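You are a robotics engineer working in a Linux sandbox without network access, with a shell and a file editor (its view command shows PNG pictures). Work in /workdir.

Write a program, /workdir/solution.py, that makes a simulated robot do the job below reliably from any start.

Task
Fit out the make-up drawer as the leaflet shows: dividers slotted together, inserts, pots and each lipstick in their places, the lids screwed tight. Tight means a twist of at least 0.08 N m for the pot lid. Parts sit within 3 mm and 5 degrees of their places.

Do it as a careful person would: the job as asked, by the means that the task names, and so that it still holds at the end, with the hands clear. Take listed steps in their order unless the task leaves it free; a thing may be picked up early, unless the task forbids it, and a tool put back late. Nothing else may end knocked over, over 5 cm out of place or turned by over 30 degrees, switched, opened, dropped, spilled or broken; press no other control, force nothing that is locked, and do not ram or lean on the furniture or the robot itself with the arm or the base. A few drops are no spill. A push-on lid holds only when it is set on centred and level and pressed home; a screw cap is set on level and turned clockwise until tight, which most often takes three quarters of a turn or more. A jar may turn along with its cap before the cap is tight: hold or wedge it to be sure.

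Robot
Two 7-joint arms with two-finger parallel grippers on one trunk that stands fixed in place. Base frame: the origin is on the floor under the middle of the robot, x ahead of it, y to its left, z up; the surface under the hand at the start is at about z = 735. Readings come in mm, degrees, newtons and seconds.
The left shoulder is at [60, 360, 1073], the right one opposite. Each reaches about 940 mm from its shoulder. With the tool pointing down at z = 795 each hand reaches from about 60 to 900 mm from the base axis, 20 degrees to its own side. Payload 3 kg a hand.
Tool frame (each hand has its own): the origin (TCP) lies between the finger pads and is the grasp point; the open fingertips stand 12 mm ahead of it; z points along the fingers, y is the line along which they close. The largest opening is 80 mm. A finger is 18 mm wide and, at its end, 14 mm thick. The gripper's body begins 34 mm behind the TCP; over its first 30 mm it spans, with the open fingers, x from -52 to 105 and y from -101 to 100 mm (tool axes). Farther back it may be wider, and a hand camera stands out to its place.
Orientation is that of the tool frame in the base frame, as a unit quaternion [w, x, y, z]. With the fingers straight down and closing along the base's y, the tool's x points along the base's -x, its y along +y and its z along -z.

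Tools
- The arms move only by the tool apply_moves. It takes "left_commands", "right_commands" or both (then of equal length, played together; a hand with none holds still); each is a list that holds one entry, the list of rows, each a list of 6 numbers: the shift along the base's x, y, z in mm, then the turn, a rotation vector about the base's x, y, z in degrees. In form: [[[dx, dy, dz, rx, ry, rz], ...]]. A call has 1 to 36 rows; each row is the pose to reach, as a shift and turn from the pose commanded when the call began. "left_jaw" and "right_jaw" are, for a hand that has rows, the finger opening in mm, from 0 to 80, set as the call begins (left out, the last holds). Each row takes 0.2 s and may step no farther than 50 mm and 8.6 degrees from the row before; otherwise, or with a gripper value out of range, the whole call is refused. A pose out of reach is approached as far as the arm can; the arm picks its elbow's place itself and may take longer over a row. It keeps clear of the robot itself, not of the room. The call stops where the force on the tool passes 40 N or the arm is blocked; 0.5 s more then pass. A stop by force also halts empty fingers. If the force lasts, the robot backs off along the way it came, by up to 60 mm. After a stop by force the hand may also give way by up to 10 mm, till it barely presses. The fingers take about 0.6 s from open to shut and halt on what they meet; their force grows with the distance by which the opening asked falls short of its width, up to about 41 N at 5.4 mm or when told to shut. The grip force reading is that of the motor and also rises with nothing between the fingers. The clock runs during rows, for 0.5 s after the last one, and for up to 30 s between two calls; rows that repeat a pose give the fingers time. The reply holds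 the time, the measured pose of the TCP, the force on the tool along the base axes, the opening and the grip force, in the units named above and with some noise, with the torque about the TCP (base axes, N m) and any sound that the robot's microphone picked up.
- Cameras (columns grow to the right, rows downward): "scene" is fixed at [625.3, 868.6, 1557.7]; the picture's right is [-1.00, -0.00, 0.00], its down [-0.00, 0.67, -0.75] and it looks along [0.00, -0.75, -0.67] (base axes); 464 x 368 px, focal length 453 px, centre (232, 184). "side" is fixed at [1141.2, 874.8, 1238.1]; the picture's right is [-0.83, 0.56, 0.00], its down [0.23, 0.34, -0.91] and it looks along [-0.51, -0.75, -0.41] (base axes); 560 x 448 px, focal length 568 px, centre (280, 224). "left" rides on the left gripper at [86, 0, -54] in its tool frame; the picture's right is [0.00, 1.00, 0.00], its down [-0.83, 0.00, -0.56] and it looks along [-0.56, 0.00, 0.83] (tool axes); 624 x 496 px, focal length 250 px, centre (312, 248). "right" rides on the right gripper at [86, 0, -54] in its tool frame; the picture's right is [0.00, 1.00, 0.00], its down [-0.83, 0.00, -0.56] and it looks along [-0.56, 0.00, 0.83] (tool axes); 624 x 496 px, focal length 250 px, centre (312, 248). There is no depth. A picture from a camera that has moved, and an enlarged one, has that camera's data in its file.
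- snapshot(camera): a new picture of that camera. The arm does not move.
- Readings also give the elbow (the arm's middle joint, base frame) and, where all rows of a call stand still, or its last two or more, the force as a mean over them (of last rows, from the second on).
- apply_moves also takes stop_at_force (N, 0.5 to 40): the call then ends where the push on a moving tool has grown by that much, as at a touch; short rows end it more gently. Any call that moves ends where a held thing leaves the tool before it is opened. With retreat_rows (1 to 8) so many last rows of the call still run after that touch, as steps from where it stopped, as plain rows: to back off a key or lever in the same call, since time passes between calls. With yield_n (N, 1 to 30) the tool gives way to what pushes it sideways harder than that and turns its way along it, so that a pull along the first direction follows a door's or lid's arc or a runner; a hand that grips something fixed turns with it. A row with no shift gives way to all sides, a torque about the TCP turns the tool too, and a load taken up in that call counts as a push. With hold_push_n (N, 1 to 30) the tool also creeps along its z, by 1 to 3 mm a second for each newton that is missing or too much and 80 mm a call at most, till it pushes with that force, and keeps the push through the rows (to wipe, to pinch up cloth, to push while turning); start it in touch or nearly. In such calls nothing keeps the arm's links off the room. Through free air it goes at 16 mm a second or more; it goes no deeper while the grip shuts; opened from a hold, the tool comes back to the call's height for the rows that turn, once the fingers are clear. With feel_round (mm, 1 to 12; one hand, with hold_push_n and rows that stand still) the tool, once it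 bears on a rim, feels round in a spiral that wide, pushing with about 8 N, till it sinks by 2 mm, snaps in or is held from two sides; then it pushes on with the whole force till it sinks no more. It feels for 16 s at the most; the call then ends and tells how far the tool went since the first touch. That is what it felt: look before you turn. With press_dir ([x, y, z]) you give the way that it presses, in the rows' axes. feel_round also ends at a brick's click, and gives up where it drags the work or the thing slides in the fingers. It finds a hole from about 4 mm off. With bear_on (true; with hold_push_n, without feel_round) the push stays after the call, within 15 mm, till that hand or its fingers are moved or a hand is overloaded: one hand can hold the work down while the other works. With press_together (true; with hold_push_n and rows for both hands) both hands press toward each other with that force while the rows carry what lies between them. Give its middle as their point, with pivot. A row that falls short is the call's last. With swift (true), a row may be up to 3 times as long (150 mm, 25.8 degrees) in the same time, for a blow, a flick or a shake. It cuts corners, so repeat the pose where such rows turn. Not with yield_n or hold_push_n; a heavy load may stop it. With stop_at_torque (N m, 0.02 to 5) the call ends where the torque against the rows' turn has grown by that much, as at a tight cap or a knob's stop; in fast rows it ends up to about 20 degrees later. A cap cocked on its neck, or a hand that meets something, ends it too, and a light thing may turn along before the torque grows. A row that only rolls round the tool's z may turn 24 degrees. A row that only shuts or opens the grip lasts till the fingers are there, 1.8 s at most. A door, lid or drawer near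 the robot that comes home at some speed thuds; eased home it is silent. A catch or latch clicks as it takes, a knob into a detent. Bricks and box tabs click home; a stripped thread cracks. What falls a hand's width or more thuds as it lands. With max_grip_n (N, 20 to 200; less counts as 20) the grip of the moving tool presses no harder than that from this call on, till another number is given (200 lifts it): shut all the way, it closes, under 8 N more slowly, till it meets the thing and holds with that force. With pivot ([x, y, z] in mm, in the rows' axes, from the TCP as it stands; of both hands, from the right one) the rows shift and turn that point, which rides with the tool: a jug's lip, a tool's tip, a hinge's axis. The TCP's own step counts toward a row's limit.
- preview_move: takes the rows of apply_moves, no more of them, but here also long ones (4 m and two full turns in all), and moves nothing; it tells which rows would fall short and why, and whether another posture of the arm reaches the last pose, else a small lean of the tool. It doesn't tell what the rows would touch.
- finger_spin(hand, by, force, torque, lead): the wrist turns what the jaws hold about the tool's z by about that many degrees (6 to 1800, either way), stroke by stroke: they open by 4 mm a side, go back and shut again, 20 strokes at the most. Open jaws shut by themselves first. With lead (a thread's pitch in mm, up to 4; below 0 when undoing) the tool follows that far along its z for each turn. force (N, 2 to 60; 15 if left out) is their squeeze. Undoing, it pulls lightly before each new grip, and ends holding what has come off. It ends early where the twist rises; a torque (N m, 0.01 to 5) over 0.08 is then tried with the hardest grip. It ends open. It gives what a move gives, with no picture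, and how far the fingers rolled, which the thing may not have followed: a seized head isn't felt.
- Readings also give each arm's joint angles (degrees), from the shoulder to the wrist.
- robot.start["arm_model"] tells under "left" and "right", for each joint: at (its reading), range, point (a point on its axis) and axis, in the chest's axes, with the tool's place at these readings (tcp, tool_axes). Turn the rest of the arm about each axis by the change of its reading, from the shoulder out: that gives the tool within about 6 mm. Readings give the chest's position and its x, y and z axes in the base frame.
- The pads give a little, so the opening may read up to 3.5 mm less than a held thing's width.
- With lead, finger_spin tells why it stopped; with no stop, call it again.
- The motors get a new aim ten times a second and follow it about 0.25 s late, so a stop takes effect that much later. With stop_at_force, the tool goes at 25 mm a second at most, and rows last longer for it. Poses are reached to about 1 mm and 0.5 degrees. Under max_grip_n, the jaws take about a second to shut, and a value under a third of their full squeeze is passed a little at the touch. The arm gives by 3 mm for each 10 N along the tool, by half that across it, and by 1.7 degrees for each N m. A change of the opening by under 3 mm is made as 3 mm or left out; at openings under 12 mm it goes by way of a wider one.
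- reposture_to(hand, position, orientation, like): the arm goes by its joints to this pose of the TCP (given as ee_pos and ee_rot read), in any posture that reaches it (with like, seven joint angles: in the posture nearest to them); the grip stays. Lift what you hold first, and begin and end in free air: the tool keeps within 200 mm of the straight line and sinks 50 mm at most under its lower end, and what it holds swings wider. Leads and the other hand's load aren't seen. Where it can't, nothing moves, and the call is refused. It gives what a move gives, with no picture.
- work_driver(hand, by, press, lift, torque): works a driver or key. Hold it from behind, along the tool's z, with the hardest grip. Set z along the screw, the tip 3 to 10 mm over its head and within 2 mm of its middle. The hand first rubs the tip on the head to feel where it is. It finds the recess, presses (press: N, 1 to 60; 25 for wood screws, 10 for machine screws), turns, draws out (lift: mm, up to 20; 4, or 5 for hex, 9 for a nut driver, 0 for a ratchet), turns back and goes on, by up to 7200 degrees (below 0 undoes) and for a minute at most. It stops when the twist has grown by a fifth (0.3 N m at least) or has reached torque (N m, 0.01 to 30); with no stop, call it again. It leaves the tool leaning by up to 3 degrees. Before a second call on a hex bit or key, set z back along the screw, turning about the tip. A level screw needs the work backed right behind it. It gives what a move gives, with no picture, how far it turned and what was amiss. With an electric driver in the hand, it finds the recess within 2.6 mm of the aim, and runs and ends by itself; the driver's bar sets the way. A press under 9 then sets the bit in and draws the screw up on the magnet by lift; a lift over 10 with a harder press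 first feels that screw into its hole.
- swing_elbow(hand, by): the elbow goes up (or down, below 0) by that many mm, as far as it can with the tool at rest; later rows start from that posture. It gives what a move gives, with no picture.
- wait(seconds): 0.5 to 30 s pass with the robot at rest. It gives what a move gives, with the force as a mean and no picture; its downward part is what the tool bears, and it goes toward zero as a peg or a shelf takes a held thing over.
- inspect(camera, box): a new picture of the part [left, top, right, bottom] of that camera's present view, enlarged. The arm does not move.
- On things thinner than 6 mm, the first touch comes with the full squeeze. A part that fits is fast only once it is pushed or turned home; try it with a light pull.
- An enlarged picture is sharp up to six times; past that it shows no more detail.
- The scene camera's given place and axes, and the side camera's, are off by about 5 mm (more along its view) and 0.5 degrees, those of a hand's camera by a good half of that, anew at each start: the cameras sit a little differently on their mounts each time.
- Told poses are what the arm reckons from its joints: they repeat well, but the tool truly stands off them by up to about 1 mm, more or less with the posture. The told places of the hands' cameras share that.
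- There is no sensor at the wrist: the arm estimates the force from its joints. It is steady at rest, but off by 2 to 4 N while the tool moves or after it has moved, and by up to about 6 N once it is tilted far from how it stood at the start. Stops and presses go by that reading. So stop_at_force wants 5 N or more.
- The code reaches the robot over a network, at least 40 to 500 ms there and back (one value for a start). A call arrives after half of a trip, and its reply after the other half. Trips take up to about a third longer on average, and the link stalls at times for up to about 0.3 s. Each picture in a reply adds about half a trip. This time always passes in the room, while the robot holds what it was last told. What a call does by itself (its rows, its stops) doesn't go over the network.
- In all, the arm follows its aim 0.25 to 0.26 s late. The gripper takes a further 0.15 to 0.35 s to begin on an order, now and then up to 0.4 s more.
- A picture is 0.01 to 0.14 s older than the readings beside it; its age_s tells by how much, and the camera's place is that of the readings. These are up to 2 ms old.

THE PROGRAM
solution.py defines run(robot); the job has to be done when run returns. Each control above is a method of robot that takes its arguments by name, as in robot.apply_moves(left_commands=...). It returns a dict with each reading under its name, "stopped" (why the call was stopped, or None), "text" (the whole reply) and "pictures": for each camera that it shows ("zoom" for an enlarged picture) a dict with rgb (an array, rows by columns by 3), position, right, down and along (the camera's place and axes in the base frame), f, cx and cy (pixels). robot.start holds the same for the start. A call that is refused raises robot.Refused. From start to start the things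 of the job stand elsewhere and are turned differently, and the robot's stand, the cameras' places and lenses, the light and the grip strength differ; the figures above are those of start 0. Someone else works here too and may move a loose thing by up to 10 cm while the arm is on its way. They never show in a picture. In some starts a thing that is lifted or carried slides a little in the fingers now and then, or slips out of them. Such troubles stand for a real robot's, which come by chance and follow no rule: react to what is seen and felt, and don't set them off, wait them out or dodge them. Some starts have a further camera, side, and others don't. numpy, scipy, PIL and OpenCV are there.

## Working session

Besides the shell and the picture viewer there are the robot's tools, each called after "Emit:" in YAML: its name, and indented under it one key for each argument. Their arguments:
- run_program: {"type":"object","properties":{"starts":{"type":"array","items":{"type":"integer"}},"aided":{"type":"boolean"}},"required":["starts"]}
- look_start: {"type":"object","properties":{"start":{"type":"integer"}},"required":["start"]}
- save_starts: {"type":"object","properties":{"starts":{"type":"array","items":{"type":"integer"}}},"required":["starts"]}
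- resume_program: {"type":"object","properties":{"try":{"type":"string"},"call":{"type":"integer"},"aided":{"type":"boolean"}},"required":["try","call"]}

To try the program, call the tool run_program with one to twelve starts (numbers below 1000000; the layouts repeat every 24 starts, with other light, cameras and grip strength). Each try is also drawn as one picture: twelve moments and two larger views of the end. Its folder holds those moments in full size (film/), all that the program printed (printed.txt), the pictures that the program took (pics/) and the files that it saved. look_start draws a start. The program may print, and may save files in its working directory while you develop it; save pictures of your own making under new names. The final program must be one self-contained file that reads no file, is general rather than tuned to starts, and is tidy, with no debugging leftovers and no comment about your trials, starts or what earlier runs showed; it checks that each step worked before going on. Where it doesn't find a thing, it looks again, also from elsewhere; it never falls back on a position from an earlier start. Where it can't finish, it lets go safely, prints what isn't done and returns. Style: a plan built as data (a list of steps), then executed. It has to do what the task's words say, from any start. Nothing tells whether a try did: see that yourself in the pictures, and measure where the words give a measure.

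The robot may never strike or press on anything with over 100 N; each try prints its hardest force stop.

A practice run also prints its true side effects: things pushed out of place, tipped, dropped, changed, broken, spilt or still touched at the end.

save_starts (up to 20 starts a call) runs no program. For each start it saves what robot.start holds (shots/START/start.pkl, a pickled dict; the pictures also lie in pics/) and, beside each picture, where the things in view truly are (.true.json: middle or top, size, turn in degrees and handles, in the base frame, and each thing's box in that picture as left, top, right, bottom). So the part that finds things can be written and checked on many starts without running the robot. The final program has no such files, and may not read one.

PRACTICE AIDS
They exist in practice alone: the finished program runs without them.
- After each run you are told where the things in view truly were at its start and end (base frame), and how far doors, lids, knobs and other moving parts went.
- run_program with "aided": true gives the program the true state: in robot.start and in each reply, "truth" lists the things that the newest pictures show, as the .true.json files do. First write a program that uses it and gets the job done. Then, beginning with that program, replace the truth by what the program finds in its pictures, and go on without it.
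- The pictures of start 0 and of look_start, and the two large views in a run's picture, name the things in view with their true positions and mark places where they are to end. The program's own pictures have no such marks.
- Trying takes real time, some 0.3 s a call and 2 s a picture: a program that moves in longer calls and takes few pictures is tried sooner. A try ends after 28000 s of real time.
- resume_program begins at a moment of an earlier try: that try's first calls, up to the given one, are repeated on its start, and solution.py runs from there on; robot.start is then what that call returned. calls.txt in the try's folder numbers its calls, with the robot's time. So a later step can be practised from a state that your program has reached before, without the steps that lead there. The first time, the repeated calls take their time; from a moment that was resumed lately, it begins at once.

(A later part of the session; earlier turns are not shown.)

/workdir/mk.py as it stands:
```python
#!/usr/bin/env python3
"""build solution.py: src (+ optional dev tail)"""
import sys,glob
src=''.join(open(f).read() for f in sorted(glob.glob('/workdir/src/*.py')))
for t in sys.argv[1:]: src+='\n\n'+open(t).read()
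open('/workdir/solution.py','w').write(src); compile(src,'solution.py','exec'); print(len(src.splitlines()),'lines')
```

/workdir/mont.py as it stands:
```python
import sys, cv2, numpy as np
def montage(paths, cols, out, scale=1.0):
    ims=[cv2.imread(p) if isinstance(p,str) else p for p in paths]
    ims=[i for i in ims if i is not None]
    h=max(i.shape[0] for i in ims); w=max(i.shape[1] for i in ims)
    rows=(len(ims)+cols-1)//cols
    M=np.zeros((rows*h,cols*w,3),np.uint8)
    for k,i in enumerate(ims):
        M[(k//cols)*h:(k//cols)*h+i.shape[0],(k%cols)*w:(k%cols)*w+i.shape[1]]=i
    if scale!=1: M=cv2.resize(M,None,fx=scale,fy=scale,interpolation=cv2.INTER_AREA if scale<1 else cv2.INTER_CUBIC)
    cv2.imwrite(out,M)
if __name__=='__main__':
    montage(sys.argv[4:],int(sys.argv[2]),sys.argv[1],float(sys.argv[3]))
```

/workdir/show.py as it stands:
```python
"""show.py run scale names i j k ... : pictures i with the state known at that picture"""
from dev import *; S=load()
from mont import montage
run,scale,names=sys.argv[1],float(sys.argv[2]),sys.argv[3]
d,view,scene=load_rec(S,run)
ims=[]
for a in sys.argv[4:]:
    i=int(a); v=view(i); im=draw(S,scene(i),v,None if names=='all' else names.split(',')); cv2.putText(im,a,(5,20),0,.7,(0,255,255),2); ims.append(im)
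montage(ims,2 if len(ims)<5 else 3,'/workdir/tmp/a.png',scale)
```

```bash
        log('check', thing.kind.name, untwist(inv(thing.pose) @ found.pose), found.score, found.count)
        if found.score < 0.55:
            self.lose(thing)

    def fit_in(self, step):
        place = self.place_of(step)
        thing = self.supply(step.kind, place)
        if not self.lies_in(thing, place):
            self.carry(thing, place)
        if thing.kind in DIVIDERS:
            self.press_home(thing, self.drawer.pose @ place.pose)
        self.confirm(thing, place)
        self.parts[step.part] = thing

    # ---- screwing lids tight

    def stroke_for(self, lid):
        """The length, the arm, the first heading and the pitch of a long clockwise stroke on top of a lid."""
        top, best = np.r_[lid.pose[:2, 3], TABLE + FLOOR + LID_SEATED + LID_HEIGHT], (0, None)
        skin = hand_points(PRESS_OPENING)
        for pitch, arm in itertools.product((0, 7, -7, 14, -14, 17, 20), sorted(self.arms, key=lambda arm: arm.pose[2, 3] > HIGH)):
            headings = bearing(top - arm.shoulder) + np.sort(arm.sign * np.arange(*arm.roll_range, 8))[::-1]
            tools = [pressing(top, heading, pitch) for heading in headings]
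            free = [arm.strain_below(tool) < np.inf and self.clearance(apply(tool, skin), lid, lid.carrier) > -0.5 for tool in tools]
            for ok, run in itertools.groupby(zip(headings, free), key=lambda pair: pair[1]):
                run = [heading for heading, _ in run]
                if ok and run[0] - run[-1] - 8 > best[0]:
                    best = (min(run[0] - run[-1] - 8, 280), arm, run[0] - 4, pitch)
            if best[0] >= 70:
                break
        if best[0] < 24:
            raise Trouble('the lid is out of reach')
        return best

    def over_lid(self, step, whole=False):
        """Hover over a lid and see where its pot stands. Gives the arm, the tool's pose on the lid and the room to turn."""
        lid = self.parts[step.part]
        pot = lid.carrier
        length, arm, heading, pitch = self.stroke_for(lid)
        heading -= 0 if whole else min(length / 2 - 12, 40)
        self.travel(arm, raised(pressing(apply(lid.pose, [0, 0, LID_HEIGHT]), heading, pitch), 28), PRESS_OPENING)
        self.sight_host(arm, self.drawer, [arm.look()])
        views = [arm.look(np.vstack([pot.corners, lid.corners]))]
        found = fit(pot.shape.plus(lid.shape, lid.local), levelled(pot.pose, TABLE + FLOOR), views, [2, 2, 0.3, 0, 0, 3],
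                    [5, 5, 0, 0, 0, 7], others=self.bodies(lid, pot))
        log('pot', untwist(inv(self.drawer.pose @ step.place.pose) @ nearest_twin(found.pose, self.drawer.pose, 90)), found.score, found.count)
        if found.score < 0.35:
            raise Trouble('the lid is not to be seen on its pot')
        pot.pose = found.pose
        return arm, pressing(apply(lid.pose, [0, 0, LID_HEIGHT]), heading, pitch), length

    def turn_lid(self, step, arm, turn, push):
        self.rub(arm, self.parts[step.part].pose[:2, 3], (self.drawer.pose @ step.place.pose)[:2, 3], turn, push)

    def screw_down(self, step):
        """Turn a lid clockwise under a light push until it sinks no further."""
        lid, heights, total, push = self.parts[step.part], [], 0, LIGHT_PUSH
        while push < FIRM_PUSH and total < 2500:
            arm, tool, length = self.over_lid(step, whole=True)
            height = lid.local[2, 3] + self.touch(arm, tool)
            log('height', total, height)
            earlier = [before for turned, before in heights if turned <= total - 250]
            heights.append((total, height))
            lid.local = frame(z=max(height - length * THREAD / 360, LID_SEATED))
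            if earlier and earlier[-1] - height < 0.55:
                if height < LID_SEATED + 1.5:
                    arm.go(raised(arm.pose, 30), 10)
                    return
                push, heights = push + 6, heights[-1:]
            self.turn_lid(step, arm, -length, push)
            total += length
        self.undo(step.part, 'the lid does not take the thread')

    def tighten(self, step):
        """Wind a seated lid up in short strokes under a firm push, with which the fingertips slip only when it is tight."""
        for _ in range(4):
            arm, tool, _ = self.over_lid(step)
            self.touch(arm, tool)
            self.turn_lid(step, arm, -22, FIRM_PUSH)

    def centre(self, step):
        """Draw a closed pot back to the middle of its cell, with a push too gentle to loosen the lid."""
        pot = self.parts[step.part].carrier
        for _ in range(6):
            arm, tool, _ = self.over_lid(step)
            goal = nearest_twin(self.drawer.pose @ step.place.pose, pot.pose, 90)
            turn = yaw_of(inv(pot.pose) @ goal)
            if apart(goal, pot.pose) < 1.5 and abs(turn) < 2.5:
                return
            self.touch(arm, tool)
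            self.turn_lid(step, arm, turn, GENTLE_PUSH)
        raise Trouble('the pot does not stay in the middle of its cell')

    # ---- the frame around the steps

    def set_aside(self, thing):
        """Put a held thing down at the nearest resting place."""
        rests = sorted(self.rests(thing), key=lambda rest: apart(frame_of(rest.host) @ rest.pose, thing.pose))
        for rest in rests[:40]:
            if onward := self.onward(thing, thing.way, rest):
                self.put(thing, rest, onward[1])
                return

    def clear_hands(self):
        """Set down whatever a hand still holds, and raise the hands."""
        for arm in self.arms:
            thing = self.load(arm)
            if thing and arm.jaws(0) > 1.5:
                with suppress(Trouble, self.robot.Refused):
                    self.set_aside(thing)
            if thing and thing.carrier is arm:
                with suppress(Trouble):
                    if arm.width > 1.5:
                        arm.feel(raised(arm.pose, TABLE - 3 - thing.corners[:, 2].min()))
                arm.jaws(max(thing.way.grip.width + 6, 13))
                log('LET GO', thing.kind.name, thing.pose[:3, 3] - [0, 0, TABLE])
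                self.forget(thing)
            if arm.pose[2, 3] < TABLE + 140:
                arm.play(arm.line(arm.pose, at_height(arm.pose, TABLE + 150), 12))

    def attempt(self, step):
        """Try a step once, and leave the hands free if it goes wrong."""
        try:
            step.action(self, step)
            self.done.add((step.action, step.part))
        except (Trouble, self.robot.Refused) as trouble:
            print(f'{step.part}: {trouble}')
            log('TROUBLE', step.part, trouble)
            self.clear_hands()
E
cat > src/i_plan.py <<'E'


# ---------------------------------------------------------------- the plan, in the leaflet's order

# needs: the parts that have to be in their places before the step.
Step = namedtuple('Step', 'action part needs kind place', defaults=((), None, None))
ATTEMPTS = 10


def groove(x, y, yaw, drop):
    return Place('drawer', frame(x, y, FLOOR, yaw), RIM, 0.6, drop=drop)


def cell(x, y, room):
    return Place('drawer', frame(x, y, FLOOR), GRID, room, (-2.5 * np.sign(x) * (abs(x) > 90), -2.5 * np.sign(y)))


def hole(x, y):
    return Place('lipstick stand', frame(x, y, 12 if y > 0 else 6), 40 if y > 0 else 33, 0.4)


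LONGS = {'back long divider': 32, 'front long divider': -32}
SHORTS = {'left short divider': -64, 'middle short divider': 0, 'right short divider': 64}
INSERTS = ((CADDY, -32, -64), (PAD, 32, 0), (STAND, -32, 64))
LIPSTICKS = ((RED, -13.5, -13.5), (ORANGE, 13.5, -13.5), (BLACK, -13.5, 13.5), (BLUE, 13.5, 13.5))
CORNERS = {'back left': (-96, 64), 'back right': (96, 64), 'front left': (-96, -64), 'front right': (96, -64)}
PLAN = [
    Step(Job.survey_table, 'drawer'),
    *[Step(Job.fit_in, part, ['drawer'], LONG, groove(0, y, 0, 0)) for part, y in LONGS.items()],
    # A short divider is let go just before the notches interlock, so that it can find its own way into them.
    *[Step(Job.fit_in, part, LONGS, SHORT, groove(x, 0, 90, 15)) for part, x in SHORTS.items()],
    *[Step(Job.fit_in, kind.name, SHORTS, kind, cell(x, y, 0.6)) for kind, x, y in INSERTS],
    *[Step(Job.fit_in, kind.name, [STAND.name], kind, hole(x, y)) for kind, x, y in LIPSTICKS],
    *[Step(Job.fit_in, f'{corner} pot', SHORTS, POT, cell(*xy, 0.8)) for corner, xy in CORNERS.items()],
    *[step for corner, xy in CORNERS.items() for step in (
        Step(Job.fit_in, f'{corner} lid', [f'{corner} pot'], LID, Place(f'{corner} pot', frame(z=LID_RESTING), POT_HEIGHT, 0.4)),
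        *[Step(action, f'{corner} lid', [f'{corner} lid'], LID, cell(*xy, 0)) for action in (Job.screw_down, Job.tighten, Job.centre)])],
]


def run(robot):
    job, attempts = Job(robot), [0] * len(PLAN)
    while True:
        left = [k for k, step in enumerate(PLAN) if (step.action, step.part) not in job.done]
        ready = [k for k in left if attempts[k] < ATTEMPTS and all(part in job.parts for part in PLAN[k].needs)]
        if not ready:
            break
        attempts[ready[0]] += 1
        job.attempt(PLAN[ready[0]])
    for arm in job.arms:
        with suppress(Trouble, robot.Refused):
            job.park(arm)
    print('Not done: ' + ', '.join(dict.fromkeys(PLAN[k].part for k in left)) if left else 'The drawer is fitted out.')
E
python3 - <<'E'
from sub import *
sub('0_head.py','from functools import','from contextlib import suppress\nfrom functools import')
sub('f_scene.py',
'''        self.kind, self.shape, self.carrier = kind, kind.shape, carrier
        self.pose = pose
''','''        self.kind, self.shape, self.carrier = kind, kind.shape, carrier
        self.pose, self.failed_grips = pose, []
''',
'''    def lose(self, *things):
        """Forget where some things are, so that they are sought anew."""
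        for thing in things:
            self.things.remove(thing)
            self.missing.append(thing)
''','''    def riders(self, holder):
        return [t for t in self.things if t.carrier is holder]

    def forget(self, thing):
        """Count a thing as missing, so that it is sought anew around where it was."""
        thing.hand_to(None)
        self.things.remove(thing)
        self.missing.append(thing)

    def lose(self, *things):
        for thing in things:
            self.forget(thing)
''',
'''    # ---- the first survey

''','''
class Surveyor(Scene):
    """Finds things with the cameras."""

    # ---- the first survey

''',
"[t for t in self.things if t.carrier is holder and t.kind in (LONG, SHORT)]","[t for t in self.riders(holder) if t.kind in DIVIDERS]",
'''        self.fit_rack(views, 12)
''','''        self.rack.pose = self.rack_home = self.fit_holder(self.rack, pose, views, [3, 3, 0, 0, 0, 2], [12, 12, 0, 0, 0, 4]).pose
''',
'''    def fit_rack(self, views, span):
        found = self.fit_holder(self.rack, self.rack.pose, views, [3, 3, 0, 0, 0, 2], [span, span, 0, 0, 0, span / 3])
        self.rack.pose = found.pose
        return found

''','',
'''    def seek(self, kind, centre):''','''    # ---- finding things again

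    def search_host(self, host, views, radius):
        """The best fit of the drawer or the rack, tried at many poses around where it was."""
        starts = [levelled(host.pose, TABLE) @ frame(x, y, 0, yaw) for x, y in lattice(*[np.arange(-radius, radius + 1, 30)] * 2)
                  for yaw in (-20, -10, 0, 10, 20) if np.hypot(x, y) < radius + 15]
        return max((self.fit_holder(host, start, views, [3, 3, 0, 0, 0, 2], [16, 16, 0, 0, 0, 5]) for start in starts),
                   key=lambda f: f.score * min(f.count, 400) ** 0.5)

    def sight_host(self, arm, host, views):
        """Measure anew where the drawer, the rack or a thing in the drawer stands."""
        level = levelled(host.pose, TABLE if host.carrier is None else TABLE + FLOOR)
        sigma = [3, 3, 1, 0.2, 0.2, 1] if host is self.drawer else [2, 2, 0.7, 0.2, 0.2, 2]
        found = self.fit_holder(host, level, views, sigma, [4, 4, 0, 0, 0, 0])
        log('host', host.kind.name, untwist(inv(level) @ found.pose), found.score, found.count)
        if found.score > 0.55:
            host.pose = found.pose
            return
        holder = host.carrier or host
        found = self.search_host(holder, [arm.look()], 0)
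        if found.score < 0.55:
            back = arm.pose
            arm.go(at_height(back, TABLE + 220))
            found = self.search_host(holder, [arm.look()], 120)
        log('host sought', untwist(inv(holder.pose) @ found.pose), found.score, found.count)
        if found.score < 0.55:
            raise Trouble(f'the {holder.kind.name} is not to be seen')
        holder.pose = found.pose

    def seek_missing(self):
        while self.missing:
            thing = self.missing.pop()
            found = thing.kind.marks and self.seek(thing.kind, thing.pose[:3, 3])
            log('sought', thing.kind.name, found, self.things[-1].pose[:3, 3] - thing.pose[:3, 3])

    def seek(self, kind, centre):''',
'''    def seek_everywhere(self, kind):
''','''    def seek_everywhere(self, kind):
        if not kind.marks:
            return False
''')
sub('h_job.py',"self.effort(t, t.pose, None) + self.effort(t, path[-1] @ t.local, None) * 0","self.effort(t, t.pose, None)")
sub('./x_dev.py',"gripped=[getattr(t,'gripped',None) for t in sc.things],","gripped=[getattr(t,'gripped',None) for t in sc.things],done=[(a.__name__,p) for a,p in getattr(sc,'done',())],",
"    for t,g in zip(sc.things,st.get('gripped',[])): t.gripped=g\n","    for t,g in zip(sc.things,st.get('gripped',[])): t.gripped=g\n    sc.done={(getattr(Job,a),p) for a,p in st.get('done',[])}\n")
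open('x_run.py','w').write('''def run(robot):
    t0=time.time(); G=globals(); left=[]
    try:
        job=restore(Job,Counting(robot),STATE) if 'STATE' in G else Job(Counting(robot)); SCENE[0]=job
        attempts=[0]*len(PLAN)
        if 'STATE' in G and not job.done: job.done={(s.action,s.part) for s in PLAN[:FIRST]}
        while True:
            left=[k for k,step in enumerate(PLAN[:G.get('LAST',99)]) if (step.action,step.part) not in job.done]
            ready=[k for k in left if attempts[k]<G.get('TRIES',5) and all(part in job.parts for part in PLAN[k].needs)]
            if not ready: break
            n=ready[0]; attempts[n]+=1
            if attempts[n]==1: mark(job,f's{n}')
            log('#### STEP',n,PLAN[n].part,PLAN[n].action.__name__,round(time.time()-t0))
            job.attempt(PLAN[n])
        mark(job,'end')
        if 'LAST' not in G: job.glance(job.nearest_arm(job.drawer.pose[:3,3]),job.drawer.pose[:3,3],TABLE+220)
        for arm in job.arms: job.park(arm)
    except Exception: log(traceback.format_exc()); print('CRASH')
    print('left',left,'calls',CALLS[0],'pics',len(REC),'time',round(time.time()-t0)); dump()
''')
E
python3 mk.py x_dev.py x_run.py && cat > t15.py <<'E'
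from t13 import *
S.log=lambda *a: print(*[np.round(x,1) if isinstance(x,(np.ndarray,float)) else x for x in a])
class Done(Exception): pass
def stop(*a): raise Done
for s,n in ((2,1),(8,1),(0,1),(13,2),(3,8)):
    j=scene(s); t0=time.time(); j.park=lambda a:None; j.grasp=stop
    for a in j.arms: a.reaches=lambda w:True
    for step in S.PLAN[1:n]:
        pl=j.place_of(step); t=j.supply(step.kind,pl); t.hand_to(pl.host); t.local=pl.pose; j.parts[step.part]=t
    step=S.PLAN[n]; print('--',s,step.part)
    try: j.fit_in(step)
    except Done: print(time.time()-t0)
    except S.Trouble as e: print(e)
E
sed -i -e 's/step\.name/step.part/g' -e 's/S.Job.tighten/S.Job.screw_down/' -e 's/w\.grip)/w.grip.pose)/g' -e 's/w\.grip\[/w.grip.pose[/g' t13.py && python3 t15.py
```

```text
1816 lines
-- 2 back long divider
shift rack [  0. -32.   0.   0.   0.  24.]
way short divider right cost 2.0 at [10.  -0.  23.3] pitch 0 stretch [644] 13.0 None None
1.3796539306640625
-- 8 back long divider
shift rack [  0. -24.   0.   0.   0.  24.]
way short divider left cost 5.0 at [-0.9  0.  25.1] pitch 14 stretch [674] 13.0 None None
1.812039852142334
-- 0 back long divider
shift rack [  0. -40.   0.   0.   0.  24.]
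way short divider left cost 5.0 at [-11.4   0.   25.7] pitch 21 stretch [660] 13.0 None None
2.296095132827759
-- 13 front long divider
shift rack [ 0. -8.  0.  0.  0. 24.]
way short divider left cost 5.6 at [-10.    0.   23.3] pitch 0 stretch [687] 13.0 None None
2.146998643875122
-- 3 lipstick stand
way lipstick stand right cost 1.4 at [-0.   0.  30.3] pitch 0 stretch [525, 389] 71 65 0.0
relay to [ 445.5 -102.5] 6.5 140
37.93305277824402
```

```bash
cd /workdir && wc -l src/* && python3 mk.py x_dev.py x_run.py
```

```text
   37 src/0_head.py
  198 src/a_geom.py
  168 src/b_shapes.py
  202 src/c_vision.py
  102 src/d_detect.py
  132 src/e_arm.py
  281 src/f_scene.py
  294 src/g_handle.py
  277 src/h_job.py
   53 src/i_plan.py
 1744 total
1816 lines
```

Emit:
run_program:
  starts: [26,32]

```text
start 26: the program ran to its end; ended at 309 s after 250 calls; force stops 0; side effects: none; picture: runs/037_start26/film.png
truly, at the start (base frame, mm): make-up drawer middle [559.0, -492.0, 769.0], turned -176.0 degrees; long divider middle [901.0, -555.0, 759.0], turned -100.0 degrees; long divider middle [867.0, -549.0, 759.0], turned -100.0 degrees; short divider middle [832.0, -543.0, 759.0], turned -100.0 degrees; short divider middle [798.0, -536.0, 759.0], turned -100.0 degrees; short divider middle [763.0, -530.0, 759.0], turned -100.0 degrees; lipstick stand middle [324.0, -757.0, 755.0], turned 103.0 degrees; ring pad middle [329.0, -494.0, 755.0], turned 82.0 degrees; pin caddy middle [345.0, -379.0, 754.0], turned -167.0 degrees; red lipstick middle [486.0, -302.0, 760.0], turned -73.0 degrees; orange lipstick middle [564.0, -292.0, 760.0], turned 84.0 degrees; black lipstick middle [344.0, -616.0, 760.0], turned 115.0 degrees; blue lipstick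 middle [204.0, -254.0, 760.0], turned -83.0 degrees; square pot middle [255.0, -318.0, 753.0], turned 122.0 degrees; square pot middle [264.0, -411.0, 753.0], turned 174.0 degrees; square pot middle [236.0, -486.0, 753.0], turned 179.0 degrees
truly, at the end (base frame, mm): make-up drawer middle [554.0, -492.0, 769.0], turned -176.0 degrees; long divider middle [823.0, -531.0, 753.0], turned -77.0 degrees; long divider middle [559.0, -545.0, 755.0], turned 4.0 degrees; short divider middle [801.0, -536.0, 759.0], turned -77.0 degrees; short divider middle [768.0, -544.0, 759.0], turned -77.0 degrees; short divider middle [734.0, -552.0, 759.0], turned -77.0 degrees; lipstick stand middle [324.0, -757.0, 755.0], turned 103.0 degrees; ring pad middle [329.0, -494.0, 755.0], turned 82.0 degrees; pin caddy middle [345.0, -379.0, 754.0], turned -167.0 degrees; red lipstick middle [486.0, -302.0, 760.0], turned -73.0 degrees; orange lipstick middle [564.0, -292.0, 760.0], turned 84.0 degrees; black lipstick middle [344.0, -616.0, 760.0], turned 115.0 degrees; blue lipstick middle [204.0, -254.0, 760.0], turned -83.0 degrees; square pot middle [255.0, -318.0, 753.0], turned 122.0 degrees; square pot middle [264.0, -411.0, 753.0], turned 174.0 degrees; square pot middle [236.0, -486.0, 753.0], turned 179.0 degrees
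front long divider: the long divider did not go in
front long divider: not where it was: long divider
front long divider: no long divider is to be found
front long divider: no long divider is to be found
front long divider: no long divider is to be found
left [2, 3, 4, 5, 6, 7, 8, 9, 10, 11, 12, 13, 14, 15, 16, 17, 18, 19, 20, 21, 22, 23, 24, 25, 26, 27, 28, 29, 30, 31, 32] calls 250 pics 103 time 206

start 32: the program ran to its end; ended at 1928 s after 1240 calls; force stops 1, the hardest at 40 N; side effects: none; picture: runs/037_start32/film.png
truly, at the start (base frame, mm): make-up drawer middle [671.0, 61.0, 769.0], turned -135.0 degrees; long divider middle [944.0, 258.0, 759.0], turned -57.0 degrees; long divider middle [914.0, 239.0, 759.0], turned -57.0 degrees; short divider middle [885.0, 220.0, 759.0], turned -57.0 degrees; short divider middle [855.0, 200.0, 759.0], turned -57.0 degrees; short divider middle [826.0, 181.0, 759.0], turned -57.0 degrees; lipstick stand middle [663.0, -223.0, 755.0], turned 69.0 degrees; ring pad middle [397.0, -117.0, 755.0], turned -58.0 degrees; pin caddy middle [529.0, -111.0, 754.0], turned -171.0 degrees; red lipstick middle [330.0, 38.0, 760.0], turned -164.0 degrees; orange lipstick middle [436.0, -3.0, 760.0], turned -135.0 degrees; black lipstick middle [493.0, -19.0, 760.0], turned 68.0 degrees; blue lipstick middle [405.0, 66.0, 760.0], turned -18.0 degrees; square pot middle [307.0, -38.0, 753.0], turned -166.0 degrees; square pot middle [522.0, -229.0, 753.0], turned 37.0 degrees; square pot middle [441.0, -193.0, 753.0], turned -124.0 degrees
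truly, at the end (base frame, mm): make-up drawer middle [674.0, 63.0, 769.0], turned -136.0 degrees; long divider middle [667.0, 71.0, 755.0], turned -136.0 degrees; long divider middle [711.0, 25.0, 755.0], turned -136.0 degrees; short divider middle [643.0, 4.0, 755.0], turned -46.0 degrees; short divider middle [688.0, 48.0, 755.0], turned -46.0 degrees; short divider middle [735.0, 92.0, 755.0], turned -46.0 degrees; lipstick stand middle [756.0, 24.0, 761.0], turned -135.0 degrees; ring pad middle [666.0, 27.0, 761.0], turned 44.0 degrees; pin caddy middle [666.0, 116.0, 760.0], turned -136.0 degrees; red lipstick middle [755.0, 43.0, 772.0], turned -136.0 degrees; orange lipstick middle [737.0, 25.0, 772.0], turned -135.0 degrees; black lipstick middle [493.0, -19.0, 760.0], turned 68.0 degrees; blue lipstick middle [756.0, 5.0, 778.0], turned -45.0 degrees; square pot middle [806.0, 74.0, 768.0], turned -138.0 degrees; square pot middle [573.0, 28.0, 759.0], turned 41.0 degrees; square pot middle [664.0, -64.0, 759.0], turned -137.0 degrees
orange lipstick: something slipped out of the left hand
black lipstick: not where it was: black lipstick
black lipstick: not where it was: black lipstick
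black lipstick: not where it was: black lipstick
black lipstick: not where it was: black lipstick
black lipstick: not where it was: black lipstick
back left pot: the left arm fell short
back left pot: the pot met something on its way down
back left pot: the pot met something on its way down
back left pot: the pot met something on its way down
back left pot: the pot met something on its way down
left [11, 13, 17, 18, 19, 20] calls 1240 pics 402 time 1110
```

```bash
cd /workdir && sed -n '/STEP 1 /,/STEP 2 /p' runs/037_start26/log.txt | cut -c1-190 | head -50; echo ......; sed -n '/STEP 2 /,$p' runs/037_start26/log.txt | cut -c1-190 | head -90
```

```text
[78/22] #### STEP 1 back long divider fit_in 59
[78/22] shift rack [  0. -32.   0.   0.   0.  24.]
[81/22] way short divider right cost 1.95 at [10.  -0.  23.3] pitch 0 stretch [644] 13. None None
[83/23] host rack [ 0.34 -0.44  0.51  0.32  0.07  0.17] 0.83 1274
[83/23] relook short divider [ 0.19  0.04  0.    0.   -0.   -0.04] 0.72 159
[84/24]   watch lid 0.93 15
[86/25] host rack [-0.49  0.09  0.48  0.28 -0.03 -0.08] 0.88 972
[86/25] relook short divider [ 0.17 -0.22  0.    0.    0.    0.1 ] 0.91 149
[87/25] grip short divider [ 1.82 -0.19 -0.15  0.12 -0.14  0.31]
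[92/26] host rack [ 0.03 -0.33  0.07  0.39  0.17 -0.7 ] 0.75 1300
[93/26] way long divider right cost 3.99 at [-32.    0.   23.3] pitch 0 stretch [697, 432] 13. 13 0.
[96/27] host rack [-0.35 -0.65  0.47 -0.06  0.27 -0.17] 0.74 1209
[96/27] relook long divider [-0.08 -0.    0.    0.   -0.   -0.08] 0.83 282
[97/28]   watch lid 0.97 33
[99/29] host rack [ 0.24  0.25  0.56 -0.02  0.31  0.08] 0.81 957
[99/29] relook long divider [-0.05  0.02 -0.    0.   -0.   -0.04] 0.8 243
[100/29] grip long divider [ 0.13  1.1   0.42 -0.31  0.07 -0.03]
[106/31] load  [-0.67  0.7   0.35 -0.26  0.18  0.09] 0.93 [-0.66  0.72  0.38 -0.26  0.3   0.1 ] 0.92 340 3.4
[106/31] host drawer [ 1.43 -2.71 -0.15 -0.02  0.03  0.21] 0.91 1404
[110/33] load  [ 0.2   0.69 -0.18 -0.33  0.02  0.11] 0.95 [ 0.05  0.68  0.83 -0.32 -1.49  0.11] 0.97 340 3.4
[110/33] host drawer [-0.07 -0.1  -0.15 -0.01 -0.03  0.03] 0.96 1097
[110/33] miss [1.34 0.98 1.  ]
[113/35] load  [-0.61  0.7   0.34 -0.32  0.19  0.12] 0.88 [ 0.24  0.72 -0.17 -0.35 -0.04  0.12] 0.94 340 3.4
[113/35] host drawer [-0.28  0.12 -0.13 -0.04 -0.    0.01] 0.93 1095
[113/35] miss [0.44 0.61 0.56]
[116/37] load  [ 0.19  0.71 -0.11 -0.3  -0.03  0.09] 0.96 [ 0.19  0.72 -0.12 -0.31 -0.05  0.09] 0.96 338 3.4
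[116/37] host drawer [ 0.25 -0.07 -0.25 -0.02  0.   -0.03] 0.94 1104
[116/37] miss [0.22 0.5  0.54]
[118/38] load  [ 0.16  0.58 -0.16 -0.18 -0.03  0.04] 0.93 [ 0.16  0.61 -0.21 -0.19 -0.08  0.05] 0.95 168 3.4
[119/38] down 0.44 [ 0.16 -0.39  0.44  0.16  0.14 -0.23] [ 1.7 -0.8  2.5]
[125/38] pressed 0.66
[128/40] host drawer [ 0.12  0.1  -0.13  0.   -0.04  0.01] 0.85 1359
[128/40] check long divider [ 0.71 -0.13  0.62  0.    0.09 -0.13] 0.85 316
[128/40] == mark s2
[128/40] #### STEP 2 front long divider fit_in 108
......
[128/40] #### STEP 2 front long divider fit_in 108
[129/40] way long divider right cost 9.9 at [-33.36   0.    25.71] pitch 21 stretch [708, 357] 13. 13 14.
[131/41] host rack [-0.33 -0.1  -0.34  0.03  0.34 -0.26] 0.79 993
[131/41] relook long divider [ 0.11  0.12 -0.    0.    0.   -0.05] 0.8 248
[134/43] host rack [-0.01  0.37  0.11  0.05  0.26  0.06] 0.82 783
[134/43] relook long divider [ 5.04  0.11  0.   -0.    0.   -0.01] 0.75 251
[135/43] grip long divider [-0.07  1.52  0.15 -0.21  0.06  0.14]
[141/45] load SLID [-0.36  0.69 -0.12 -0.02  0.19  0.05] 0.71 [-1.89  0.84 -1.36 -0.04 -0.31  0.11] 0.87 270 3.2
[141/45] host drawer [-0.    0.29  0.09  0.06 -0.06 -0.04] 0.84 1769
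[145/47] load  [-0.06 -0.03  0.05 -0.03 -0.04  0.07] 0.85 [-0.06 -0.03  0.05 -0.03 -0.04  0.07] 0.85 267 3.2
[145/47] host drawer [-0.   -0.04  0.18  0.1  -0.09 -0.02] 0.83 1645
[145/47] miss [0.42 0.55 1.01]
[147/48] load SLID [-0.49 -0.51 -0.2   0.03  0.18 -0.34] 0.5 [ 0.13 -0.33 -0.17 -0.02  6.85 -0.26] 0.7 121 3.2
[147/48] RETRY
[150/50] load SLID [-0.45  0.01  0.01 -0.   -0.01  0.04] 0.62 [ 0.01 -0.07  0.7  -0.03 -3.12 -0.04] 0.86 252 3.2
[150/50] host drawer [-0.11 -0.    0.23  0.06 -0.05  0.01] 0.81 1633
[150/50] miss [2.65 1.   9.84]
[153/52] load  [-0.62  0.13  0.07 -0.01  0.08  0.2 ] 0.85 [ 0.26 -0.55  1.23 -0.04  6.81 -0.28] 0.82 235 3.2
[153/52] host drawer [-0.04  0.39 -0.01  0.13 -0.1  -0.03] 0.8 1646
[153/52] miss [1.06 0.91 1.31]
[156/54] load  [-0.62  0.13  0.09 -0.01  0.08  0.14] 0.84 [-0.09 -0.09  1.31 -0.01  6.73 -0.12] 0.82 228 3.2
[156/54] host drawer [-0.05 -0.3   0.12  0.12 -0.08  0.01] 0.81 1642
[156/54] miss [0.06 0.84 0.44]
[159/56] load  [-0.66  0.13  0.07 -0.02  0.09  0.15] 0.82 [ 0.12  0.02  1.28 -0.    6.77 -0.05] 0.85 228 3.2
[159/56] host drawer [ 0.01  0.02  0.16  0.13 -0.07 -0.  ] 0.81 1638
[159/56] miss [0.09 0.74 0.47]
[162/58] load  [-0.52  0.32  0.04 -0.01  0.08  0.26] 0.81 [ 0.02 -0.16  1.32 -0.04  6.77 -0.19] 0.84 231 3.2
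[162/58] host drawer [-0.13  0.11  0.13  0.14 -0.08 -0.01] 0.83 1637
[162/58] miss [0.83 0.71 0.76]
[165/60] load  [-0.01  0.43  0.08 -0.01 -0.01  0.36] 0.81 [0.08 0.3  1.19 0.   6.74 0.12] 0.8 245 3.2
[165/60] host drawer [ 0.07 -0.08  0.13  0.16 -0.08 -0.01] 0.83 1648
[165/60] miss [0.59 0.11 1.07]
[167/61] load SLID [-0.64 -1.02  0.14 -0.01 -0.04 -0.42] 0.58 [-0.2   0.04  1.21 -0.02  6.96  0.01] 0.67 36 3.2
[167/61] RETRY
[170/63] load  [ 2.34  0.03  0.03 -0.04  0.02  0.04] 0.76 [ 0.42  0.01 -3.82 -0.05  2.43  0.01] 0.81 74 3.2
[170/63] host drawer [ 0.19  0.07  0.09 -0.03 -0.02 -0.16] 0.84 1243
[170/63] miss [ 2.16  0.67 16.81]
[173/65] load  [ 0.78  0.11 -0.   -0.05 -0.03  0.07] 0.79 [-0.73 -0.03 -3.95 -0.    6.32  0.01] 0.74 82 3.2
[173/65] host drawer [ 1.31 -0.13  0.17  0.18 -0.08  0.08] 0.77 1178
[173/65] miss [0.09 0.47 1.39]
[175/66] load  [ 2.27  0.14  0.04 -0.08 -0.03 -0.09] 0.75 [-0.08  0.06 -0.96 -0.07 -0.01 -0.15] 0.77 80 3.2
[176/66] down 13.74 [ 1.8   0.23 27.75 -0.05 -0.09  0.08] [ 2.8 -1.7  3.9]
[176/66] RETRY
[179/68] load  [ 0.83  0.43  0.08 -0.14 -0.05  0.21] 0.87 [-0.23  0.3  -0.86 -0.13 -0.09  0.12] 0.77 112 3.2
[179/68] host drawer [ 0.29  0.52 -0.02  0.08 -0.09 -0.01] 0.83 1138
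[179/68] miss [0.15 1.42 5.31]
[182/70] load  [ 0.79  0.26  0.04 -0.09 -0.03  0.13] 0.82 [ 0.21  0.24 -1.13 -0.12 -0.14  0.09] 0.73 93 3.2
[182/70] host drawer [ 1.14 -0.73  0.27  0.17  0.    0.22] 0.77 1137
[182/70] miss [1.49 2.8  0.64]
[185/72] load  [ 0.83  0.12 -0.01 -0.05 -0.03  0.08] 0.74 [-1.41 -0.02 -9.37  0.01  7.38  0.01] 0.77 84 3.2
[185/72] host drawer [-0.07  0.26  0.19  0.17 -0.01 -0.  ] 0.77 1135
[185/72] miss [0.16 0.33 0.36]
[187/73] load  [ 2.06  0.01 -0.01 -0.02 -0.01  0.02] 0.81 [-0.28  0.16 -0.96 -0.07 -0.01 -0.04] 0.74 31 3.2
[188/73] down 10.4 [-0.31 -0.71 24.4   0.33  1.45 -0.16] [ 2.8 -3.7  3.5]
[188/73] RETRY
[189/73] TROUBLE front long divider the long divider did not go in
[194/75] load SLID [-0.27  0.01  0.02 -0.03 -0.01  0.05] 0.63 [-1.55 -1.1  -9.03  0.01  7.15  0.09] 0.75 24 3.2
[194/75] host rack [-0.49  1.23  0.2   0.1   0.25  0.02] 0.9 699
[198/77] load  [ 0.02  0.25 -0.02 -0.   -0.01 -0.22] 0.78 [ 0.02  0.19 -9.57 -0.01  4.07 -0.16] 0.77 32 3.2
[198/77] host rack [ 0.74 -0.35 -0.46  0.07  0.31 -0.08] 0.83 635
[198/77] miss [1.26 1.2  1.58]
[201/79] load SLID [-0.52  0.31 -0.03 -0.   -0.02 -0.27] 0.66 [-0.16  1.19 -2.25 -0.05 -0.71 -0.05] 0.75 64 3.2
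[201/79] host rack [ 0.26 -0.27 -0.58  0.05  0.31  0.11] 0.81 765
[201/79] miss [0.42 1.58 3.07]
[204/81] load  [ 0.25  0.11 -0.06 -0.06 -0.07  0.09] 0.76 [-0.75 -0.52 -9.28 -0.06  5.44 -0.27] 0.79 70 3.2
[204/81] host rack [-0.35  0.15 -0.51  0.13  0.29 -0.14] 0.82 681
[204/81] miss [1.1  0.45 1.37]
[207/83] load  [ 0.29  0.03 -0.05 -0.05 -0.05  0.07] 0.75 [-0.51 -0.56 -9.52 -0.05  5.49 -0.25] 0.76 64 3.2
[207/83] host rack [-0.08  0.14 -0.29  0.16  0.27  0.05] 0.82 685
[207/83] miss [0.16 0.59 1.03]
[210/85] load  [ 0.13 -0.09 -0.06 -0.03 -0.03 -0.06] 0.85 [-1.09 -0.77 -9.04 -0.01  7.76 -0.21] 0.71 84 3.2
[210/85] host rack [-0.07 -0.02 -0.47  0.13  0.29 -0.09] 0.82 690
[210/85] miss [0.45 0.51 0.68]
[213/87] load  [ 0.19  0.08 -0.06 -0.07 -0.06  0.07] 0.79 [-0.68 -0.48 -9.2  -0.06  5.38 -0.25] 0.81 76 3.2
[213/87] host rack [ 0.18 -0.2  -0.45  0.11  0.3   0.06] 0.81 684
[213/87] miss [0.82 0.21 0.98]
[216/88] load SLID [ 0.53 -0.03 -0.04 -0.01 -0.03  0.06] 0.63 [-0.98 -0.73 -8.68 -0.01  7.49 -0.24] 0.82 17 3.2
[216/88] RETRY
[219/90] load  [ 0.06 -0.02 -0.01  0.01 -0.   -0.01] 0.82 [-0.57 -1.9  -8.48 -0.31  0.8  -0.97] 0.67 34 3.2
[219/90] host rack [-0.24  0.24 -0.18  0.12  0.3  -0.07] 0.8 764
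[219/90] miss [ 5.23  0.91 28.56]
[222/92] load SLID [ 0.02  0.04 -0.01 -0.01 -0.   -0.04] 0.74 [-0.82 -1.07 -4.03 -0.14 -0.78 -0.95] 0.84 304 3.2
[222/92] host rack [-0.09 -0.32 -0.5   0.08  0.27  0.03] 0.83 844
[222/92] miss [1.02 4.16 4.79]
[225/94] load SLID [-1.66 -0.27 -0.43 -0.03 -0.06 -0.1 ] 0.41 [-0.14 -0.75 -6.59 -0.26  5.95 -0.27] 0.72 211 3.2
[225/94] host rack [ 0.36  0.43 -0.28  0.16  0.23  0.04] 0.85 716
[225/94] miss [ 3.18  1.96 23.23]
[228/96] load SLID [ 1.47  0.16  0.05 -0.69 -0.07  0.32] 0.57 [ -0.33  -0.85 -14.73  -0.26   4.81  -0.3 ] 0.94 220 3.2
[228/96] host rack [-0.41  0.11 -0.31  0.14  0.2  -0.03] 0.82 846
[228/96] miss [ 2.68  3.33 26.97]
```

```bash
cd /workdir && python3 show.py 037_start26 0.8 long,rack,drawer 40 42 43 44 45 47
```

```text
(no output)
```

View /workdir/tmp/a.png

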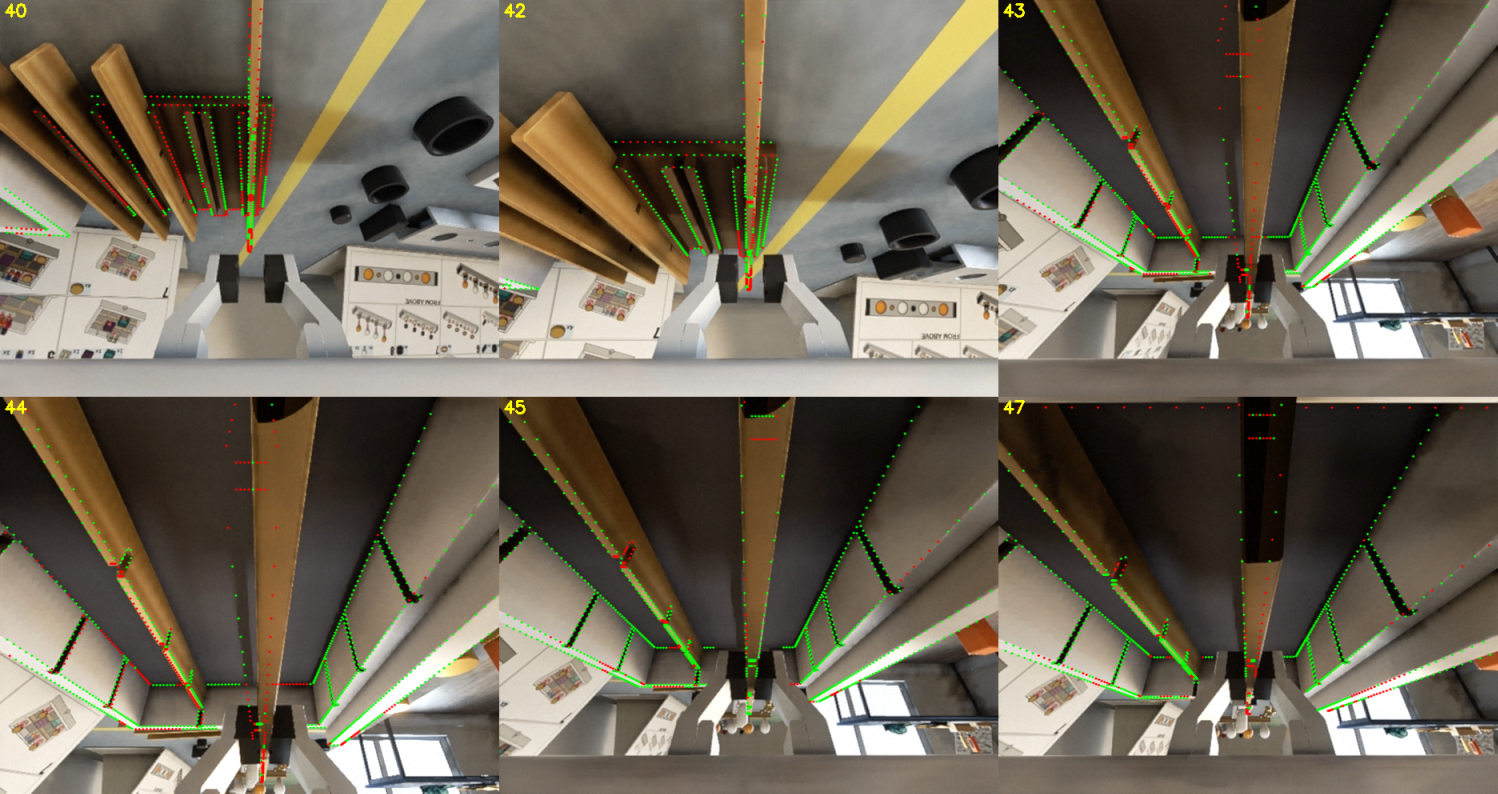

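```bash
cd /workdir && grep -E "STEP|TROUBLE|way |RETRY|pressed|check|shift|SLID|sought|LET GO|stopped" runs/037_start32/log.txt | sed -n '1,/STEP 21/p' | cut -c1-175 | grep -v "^.*STEP" | head -90; grep -E "relook black" runs/037_start32/log.txt | cut -c1-150
```

```text
[74/22] shift rack [ -0. -24.   0.  -0.  -0.  24.]
[76/22] way short divider left cost 4.95 at [-0.92  0.   25.11] pitch 14 stretch [673] 13. None None
[88/26] way long divider left cost 5.58 at [-32.46   0.    24.31] pitch 7 stretch [702, 667] 13. 13 0.
[125/42] pressed 0.22
[128/44] check long divider [ 0.23  0.2   0.45 -0.01  0.06  0.09] 0.9 290
[129/44] way long divider left cost 7.76 at [-32.92   0.    25.11] pitch 14 stretch [700, 623] 13. 13 10.
[154/52] pressed 0.09
[157/54] check long divider [ 0.22 -0.05 -0.15  0.    0.11  0.04] 0.89 292
[158/54] way short divider left cost 3.13 at [-10.    0.   23.3] pitch 0 stretch [703, 636] 13. 13 15.
[190/66] pressed -0.27
[193/68] check short divider [-0.    0.03  0.18  0.    0.01 -0.04] 0.99 124
[194/68] way short divider left cost 3.65 at [-10.46   0.    24.31] pitch 7 stretch [693, 591] 13. 13 15.
[229/82] pressed 0.04
[232/84] check short divider [-0.   -0.22  0.25  0.    0.02 -0.06] 1. 124
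[233/84] way short divider left cost 4.35 at [-10.46   0.    24.31] pitch 7 stretch [706, 573] 13. 13 15.
[259/92] pressed -0.19
[262/94] check short divider [-0.    0.15  0.26  0.    0.02  0.15] 1. 124
[263/94] way pin caddy left cost 1.75 at [ 0.   0.  32.3] pitch 0 stretch [583, 572] 71 65 10.
[293/109] check pin caddy [-1.32  0.91  1.05  0.04 -0.01 -0.5 ] 0.92 314
[294/109] way ring pad left cost 2.89 at [ 0.  -0.  28.3] pitch 0 stretch [506, 609] 71 65 14.
[310/116] load SLID [-0.79 -0.4   0.49 -0.35 -0.41 -0.28] 0.65 [-0.76 -0.39  1.71 -0.48  5.07 -0.38] 0.75 282 56.5
[324/124] check ring pad [ 3.42  1.15  1.34  0.03  0.11 -0.02] 0.7 264
[326/124] way lipstick stand right cost 7.17 at [-0.   -0.4  31.31] pitch -7 stretch [559, 705] 71 65 12.
[351/135] check lipstick stand [ 0.    0.73  0.7  -0.26  0.02  0.41] 0.86 502
[354/135] way red lipstick left cost 1.96 at [ 0.   0.  43.3] pitch 0 stretch [343, 679] 30 24 0.
[392/154] check red lipstick [-0.22  1.78 -0.18  0.02 -0.04  0.48] 0.92 136
[393/154] way orange lipstick left cost 1.41 at [ 0.  -0.  43.3] pitch 0 stretch [441, 673] 30 24 4.
[401/157]    stopped: stopped in row 6 (left hand): the held thing left the tool; the commanded pose is now the measured one
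[401/157] TROUBLE orange lipstick something slipped out of the left hand
[403/157] LET GO orange lipstick [435.23  -3.12  24.5 ]
[414/160] sought orange lipstick True [ -0.32   1.09 -24.5 ]
[415/160] way orange lipstick right cost 2.28 at [-0.34  0.   44.31] pitch 7 stretch [417, 671] 30 24 4.
[440/171] check orange lipstick [ 0.86 -1.88 -0.07 -0.03  0.03 -0.8 ] 0.87 134
[442/171] way black lipstick left cost 3.3 at [ 0.34 -0.   44.31] pitch 7 stretch [488, 679] 30 24 0.
[447/174] TROUBLE black lipstick not where it was: black lipstick
[458/177] sought black lipstick True [-1.17  2.05  0.  ]
[460/177] way black lipstick left cost 3.26 at [ 0.    0.34 44.31] pitch 7 stretch [484, 679] 30 24 0.
[465/180] TROUBLE black lipstick not where it was: black lipstick
[476/183] sought black lipstick True [-0.33  2.24 -0.  ]
[478/183] way black lipstick left cost 3.31 at [ 0.34 -0.   44.31] pitch 7 stretch [487, 679] 30 24 0.
[483/186] TROUBLE black lipstick not where it was: black lipstick
[494/189] sought black lipstick True [-1.11  2.22  0.  ]
[496/189] way black lipstick left cost 3.27 at [ 0.    0.34 44.31] pitch 7 stretch [484, 679] 30 24 0.
[501/192] TROUBLE black lipstick not where it was: black lipstick
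[512/195] sought black lipstick True [-0.85  2.29  0.  ]
[514/195] way black lipstick left cost 3.27 at [ 0.34 -0.   44.31] pitch 7 stretch [484, 679] 30 24 0.
[519/198] TROUBLE black lipstick not where it was: black lipstick
[530/201] sought black lipstick True [-0.91  2.19  0.  ]
[531/201] way blue lipstick right cost 2. at [-0.   0.  43.3] pitch 0 stretch [468, 699] 30 24 0.
[565/218] check blue lipstick [-0.24 -0.93 -0.35  0.    0.01  0.4 ] 0.87 130
[567/218] way pot left cost 3.81 at [-0.69  0.69 40.81] pitch -7 stretch [372, 689] 47 36. 0.
[579/221] TROUBLE back left pot the left arm fell short
[584/221] LET GO pot [777.25  60.24  61.8 ]
[596/224] sought pot False [-286.24  -77.09  -61.8 ]
[617/224] way pot right cost 9.16 at [-2.67  2.67 42.59] pitch -28 stretch [342, 703] 47 41 12.
[631/229] load SLID [-2.83  0.77  0.91  0.06 -2.36  0.2 ] 0.69 [-1.45  0.88 -3.96 -0.18 -0.9   0.72] 0.78 406 30.2
[633/229] TROUBLE back left pot the pot met something on its way down
[650/233] way pot left cost 4.02 at [-0.69  0.69 40.81] pitch 7 stretch [580, 688] 47 36. 0.
[665/238] TROUBLE back left pot the pot met something on its way down
[680/242] way pot left cost 2.91 at [-0.69  0.69 40.81] pitch 7 stretch [616, 689] 47 36. 0.
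[695/247] TROUBLE back left pot the pot met something on its way down
[699/247]    stopped: stopped in row 3 (left hand): the held thing left the tool; the commanded pose is now the measured one
[700/247] LET GO pot [ 585.51 -134.3    72.14]
[711/250] sought pot True [-17.99  25.45 -72.14]
[713/250] way pot left cost 3.86 at [-0.69  0.69 40.81] pitch 7 stretch [586, 689] 47 36. 0.
[728/255] TROUBLE back left pot the pot met something on its way down
[743/259] way pot left cost 0.55 at [-0.   0.  39.8] pitch 0 stretch [640, 656] 47 36. 0.
[767/270] check pot [ 0.23  0.46 -0.21  0.08  0.06 -0.15] 0.97 260
[769/270] way pot right cost 8.19 at [-2.04  2.04 42.21] pitch -21 stretch [444, 697] 47 41 14.
[796/281] check pot [-0.43  0.17 -0.37 -0.22 -0.06  0.11] 0.84 348
[797/281] way pot right cost 0.46 at [ 0.  -0.  39.8] pitch 0 stretch [590, 559] 47 36. 0.
[821/292] check pot [ 0.37  0.   -0.22 -0.02 -0.14  0.14] 0.97 324
[444/172] relook black lipstick [ 0.64 -0.47 -0.   -0.   -0.    1.53] 0.97 109
[447/174] relook black lipstick [ 0. -0.  0. -0. -0. -0.] 0. 0
[462/178] relook black lipstick [ 1.63 -1.68 -0.    0.   -0.   -3.65] 0.99 145
[465/180] relook black lipstick [ 0.  0.  0. -0.  0.  0.] 0. 0
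[480/184] relook black lipstick [-1.71 -1.24 -0.   -0.   -0.    3.59] 0.97 108
[483/186] relook black lipstick [-0.  0.  0.  0.  0. -0.] 0. 0
[498/190] relook black lipstick [ 1.7  -1.86 -0.    0.    0.   -2.93] 0.99 148
[501/192] relook black lipstick [ 0. -0.  0. -0. -0.  0.] 0. 0
[516/196] relook black lipstick [-1.92 -1.54  0.   -0.   -0.   -1.73] 0.99 146
[519/198] relook black lipstick [ 0.  0.  0. -0. -0. -0.] 0. 0
```

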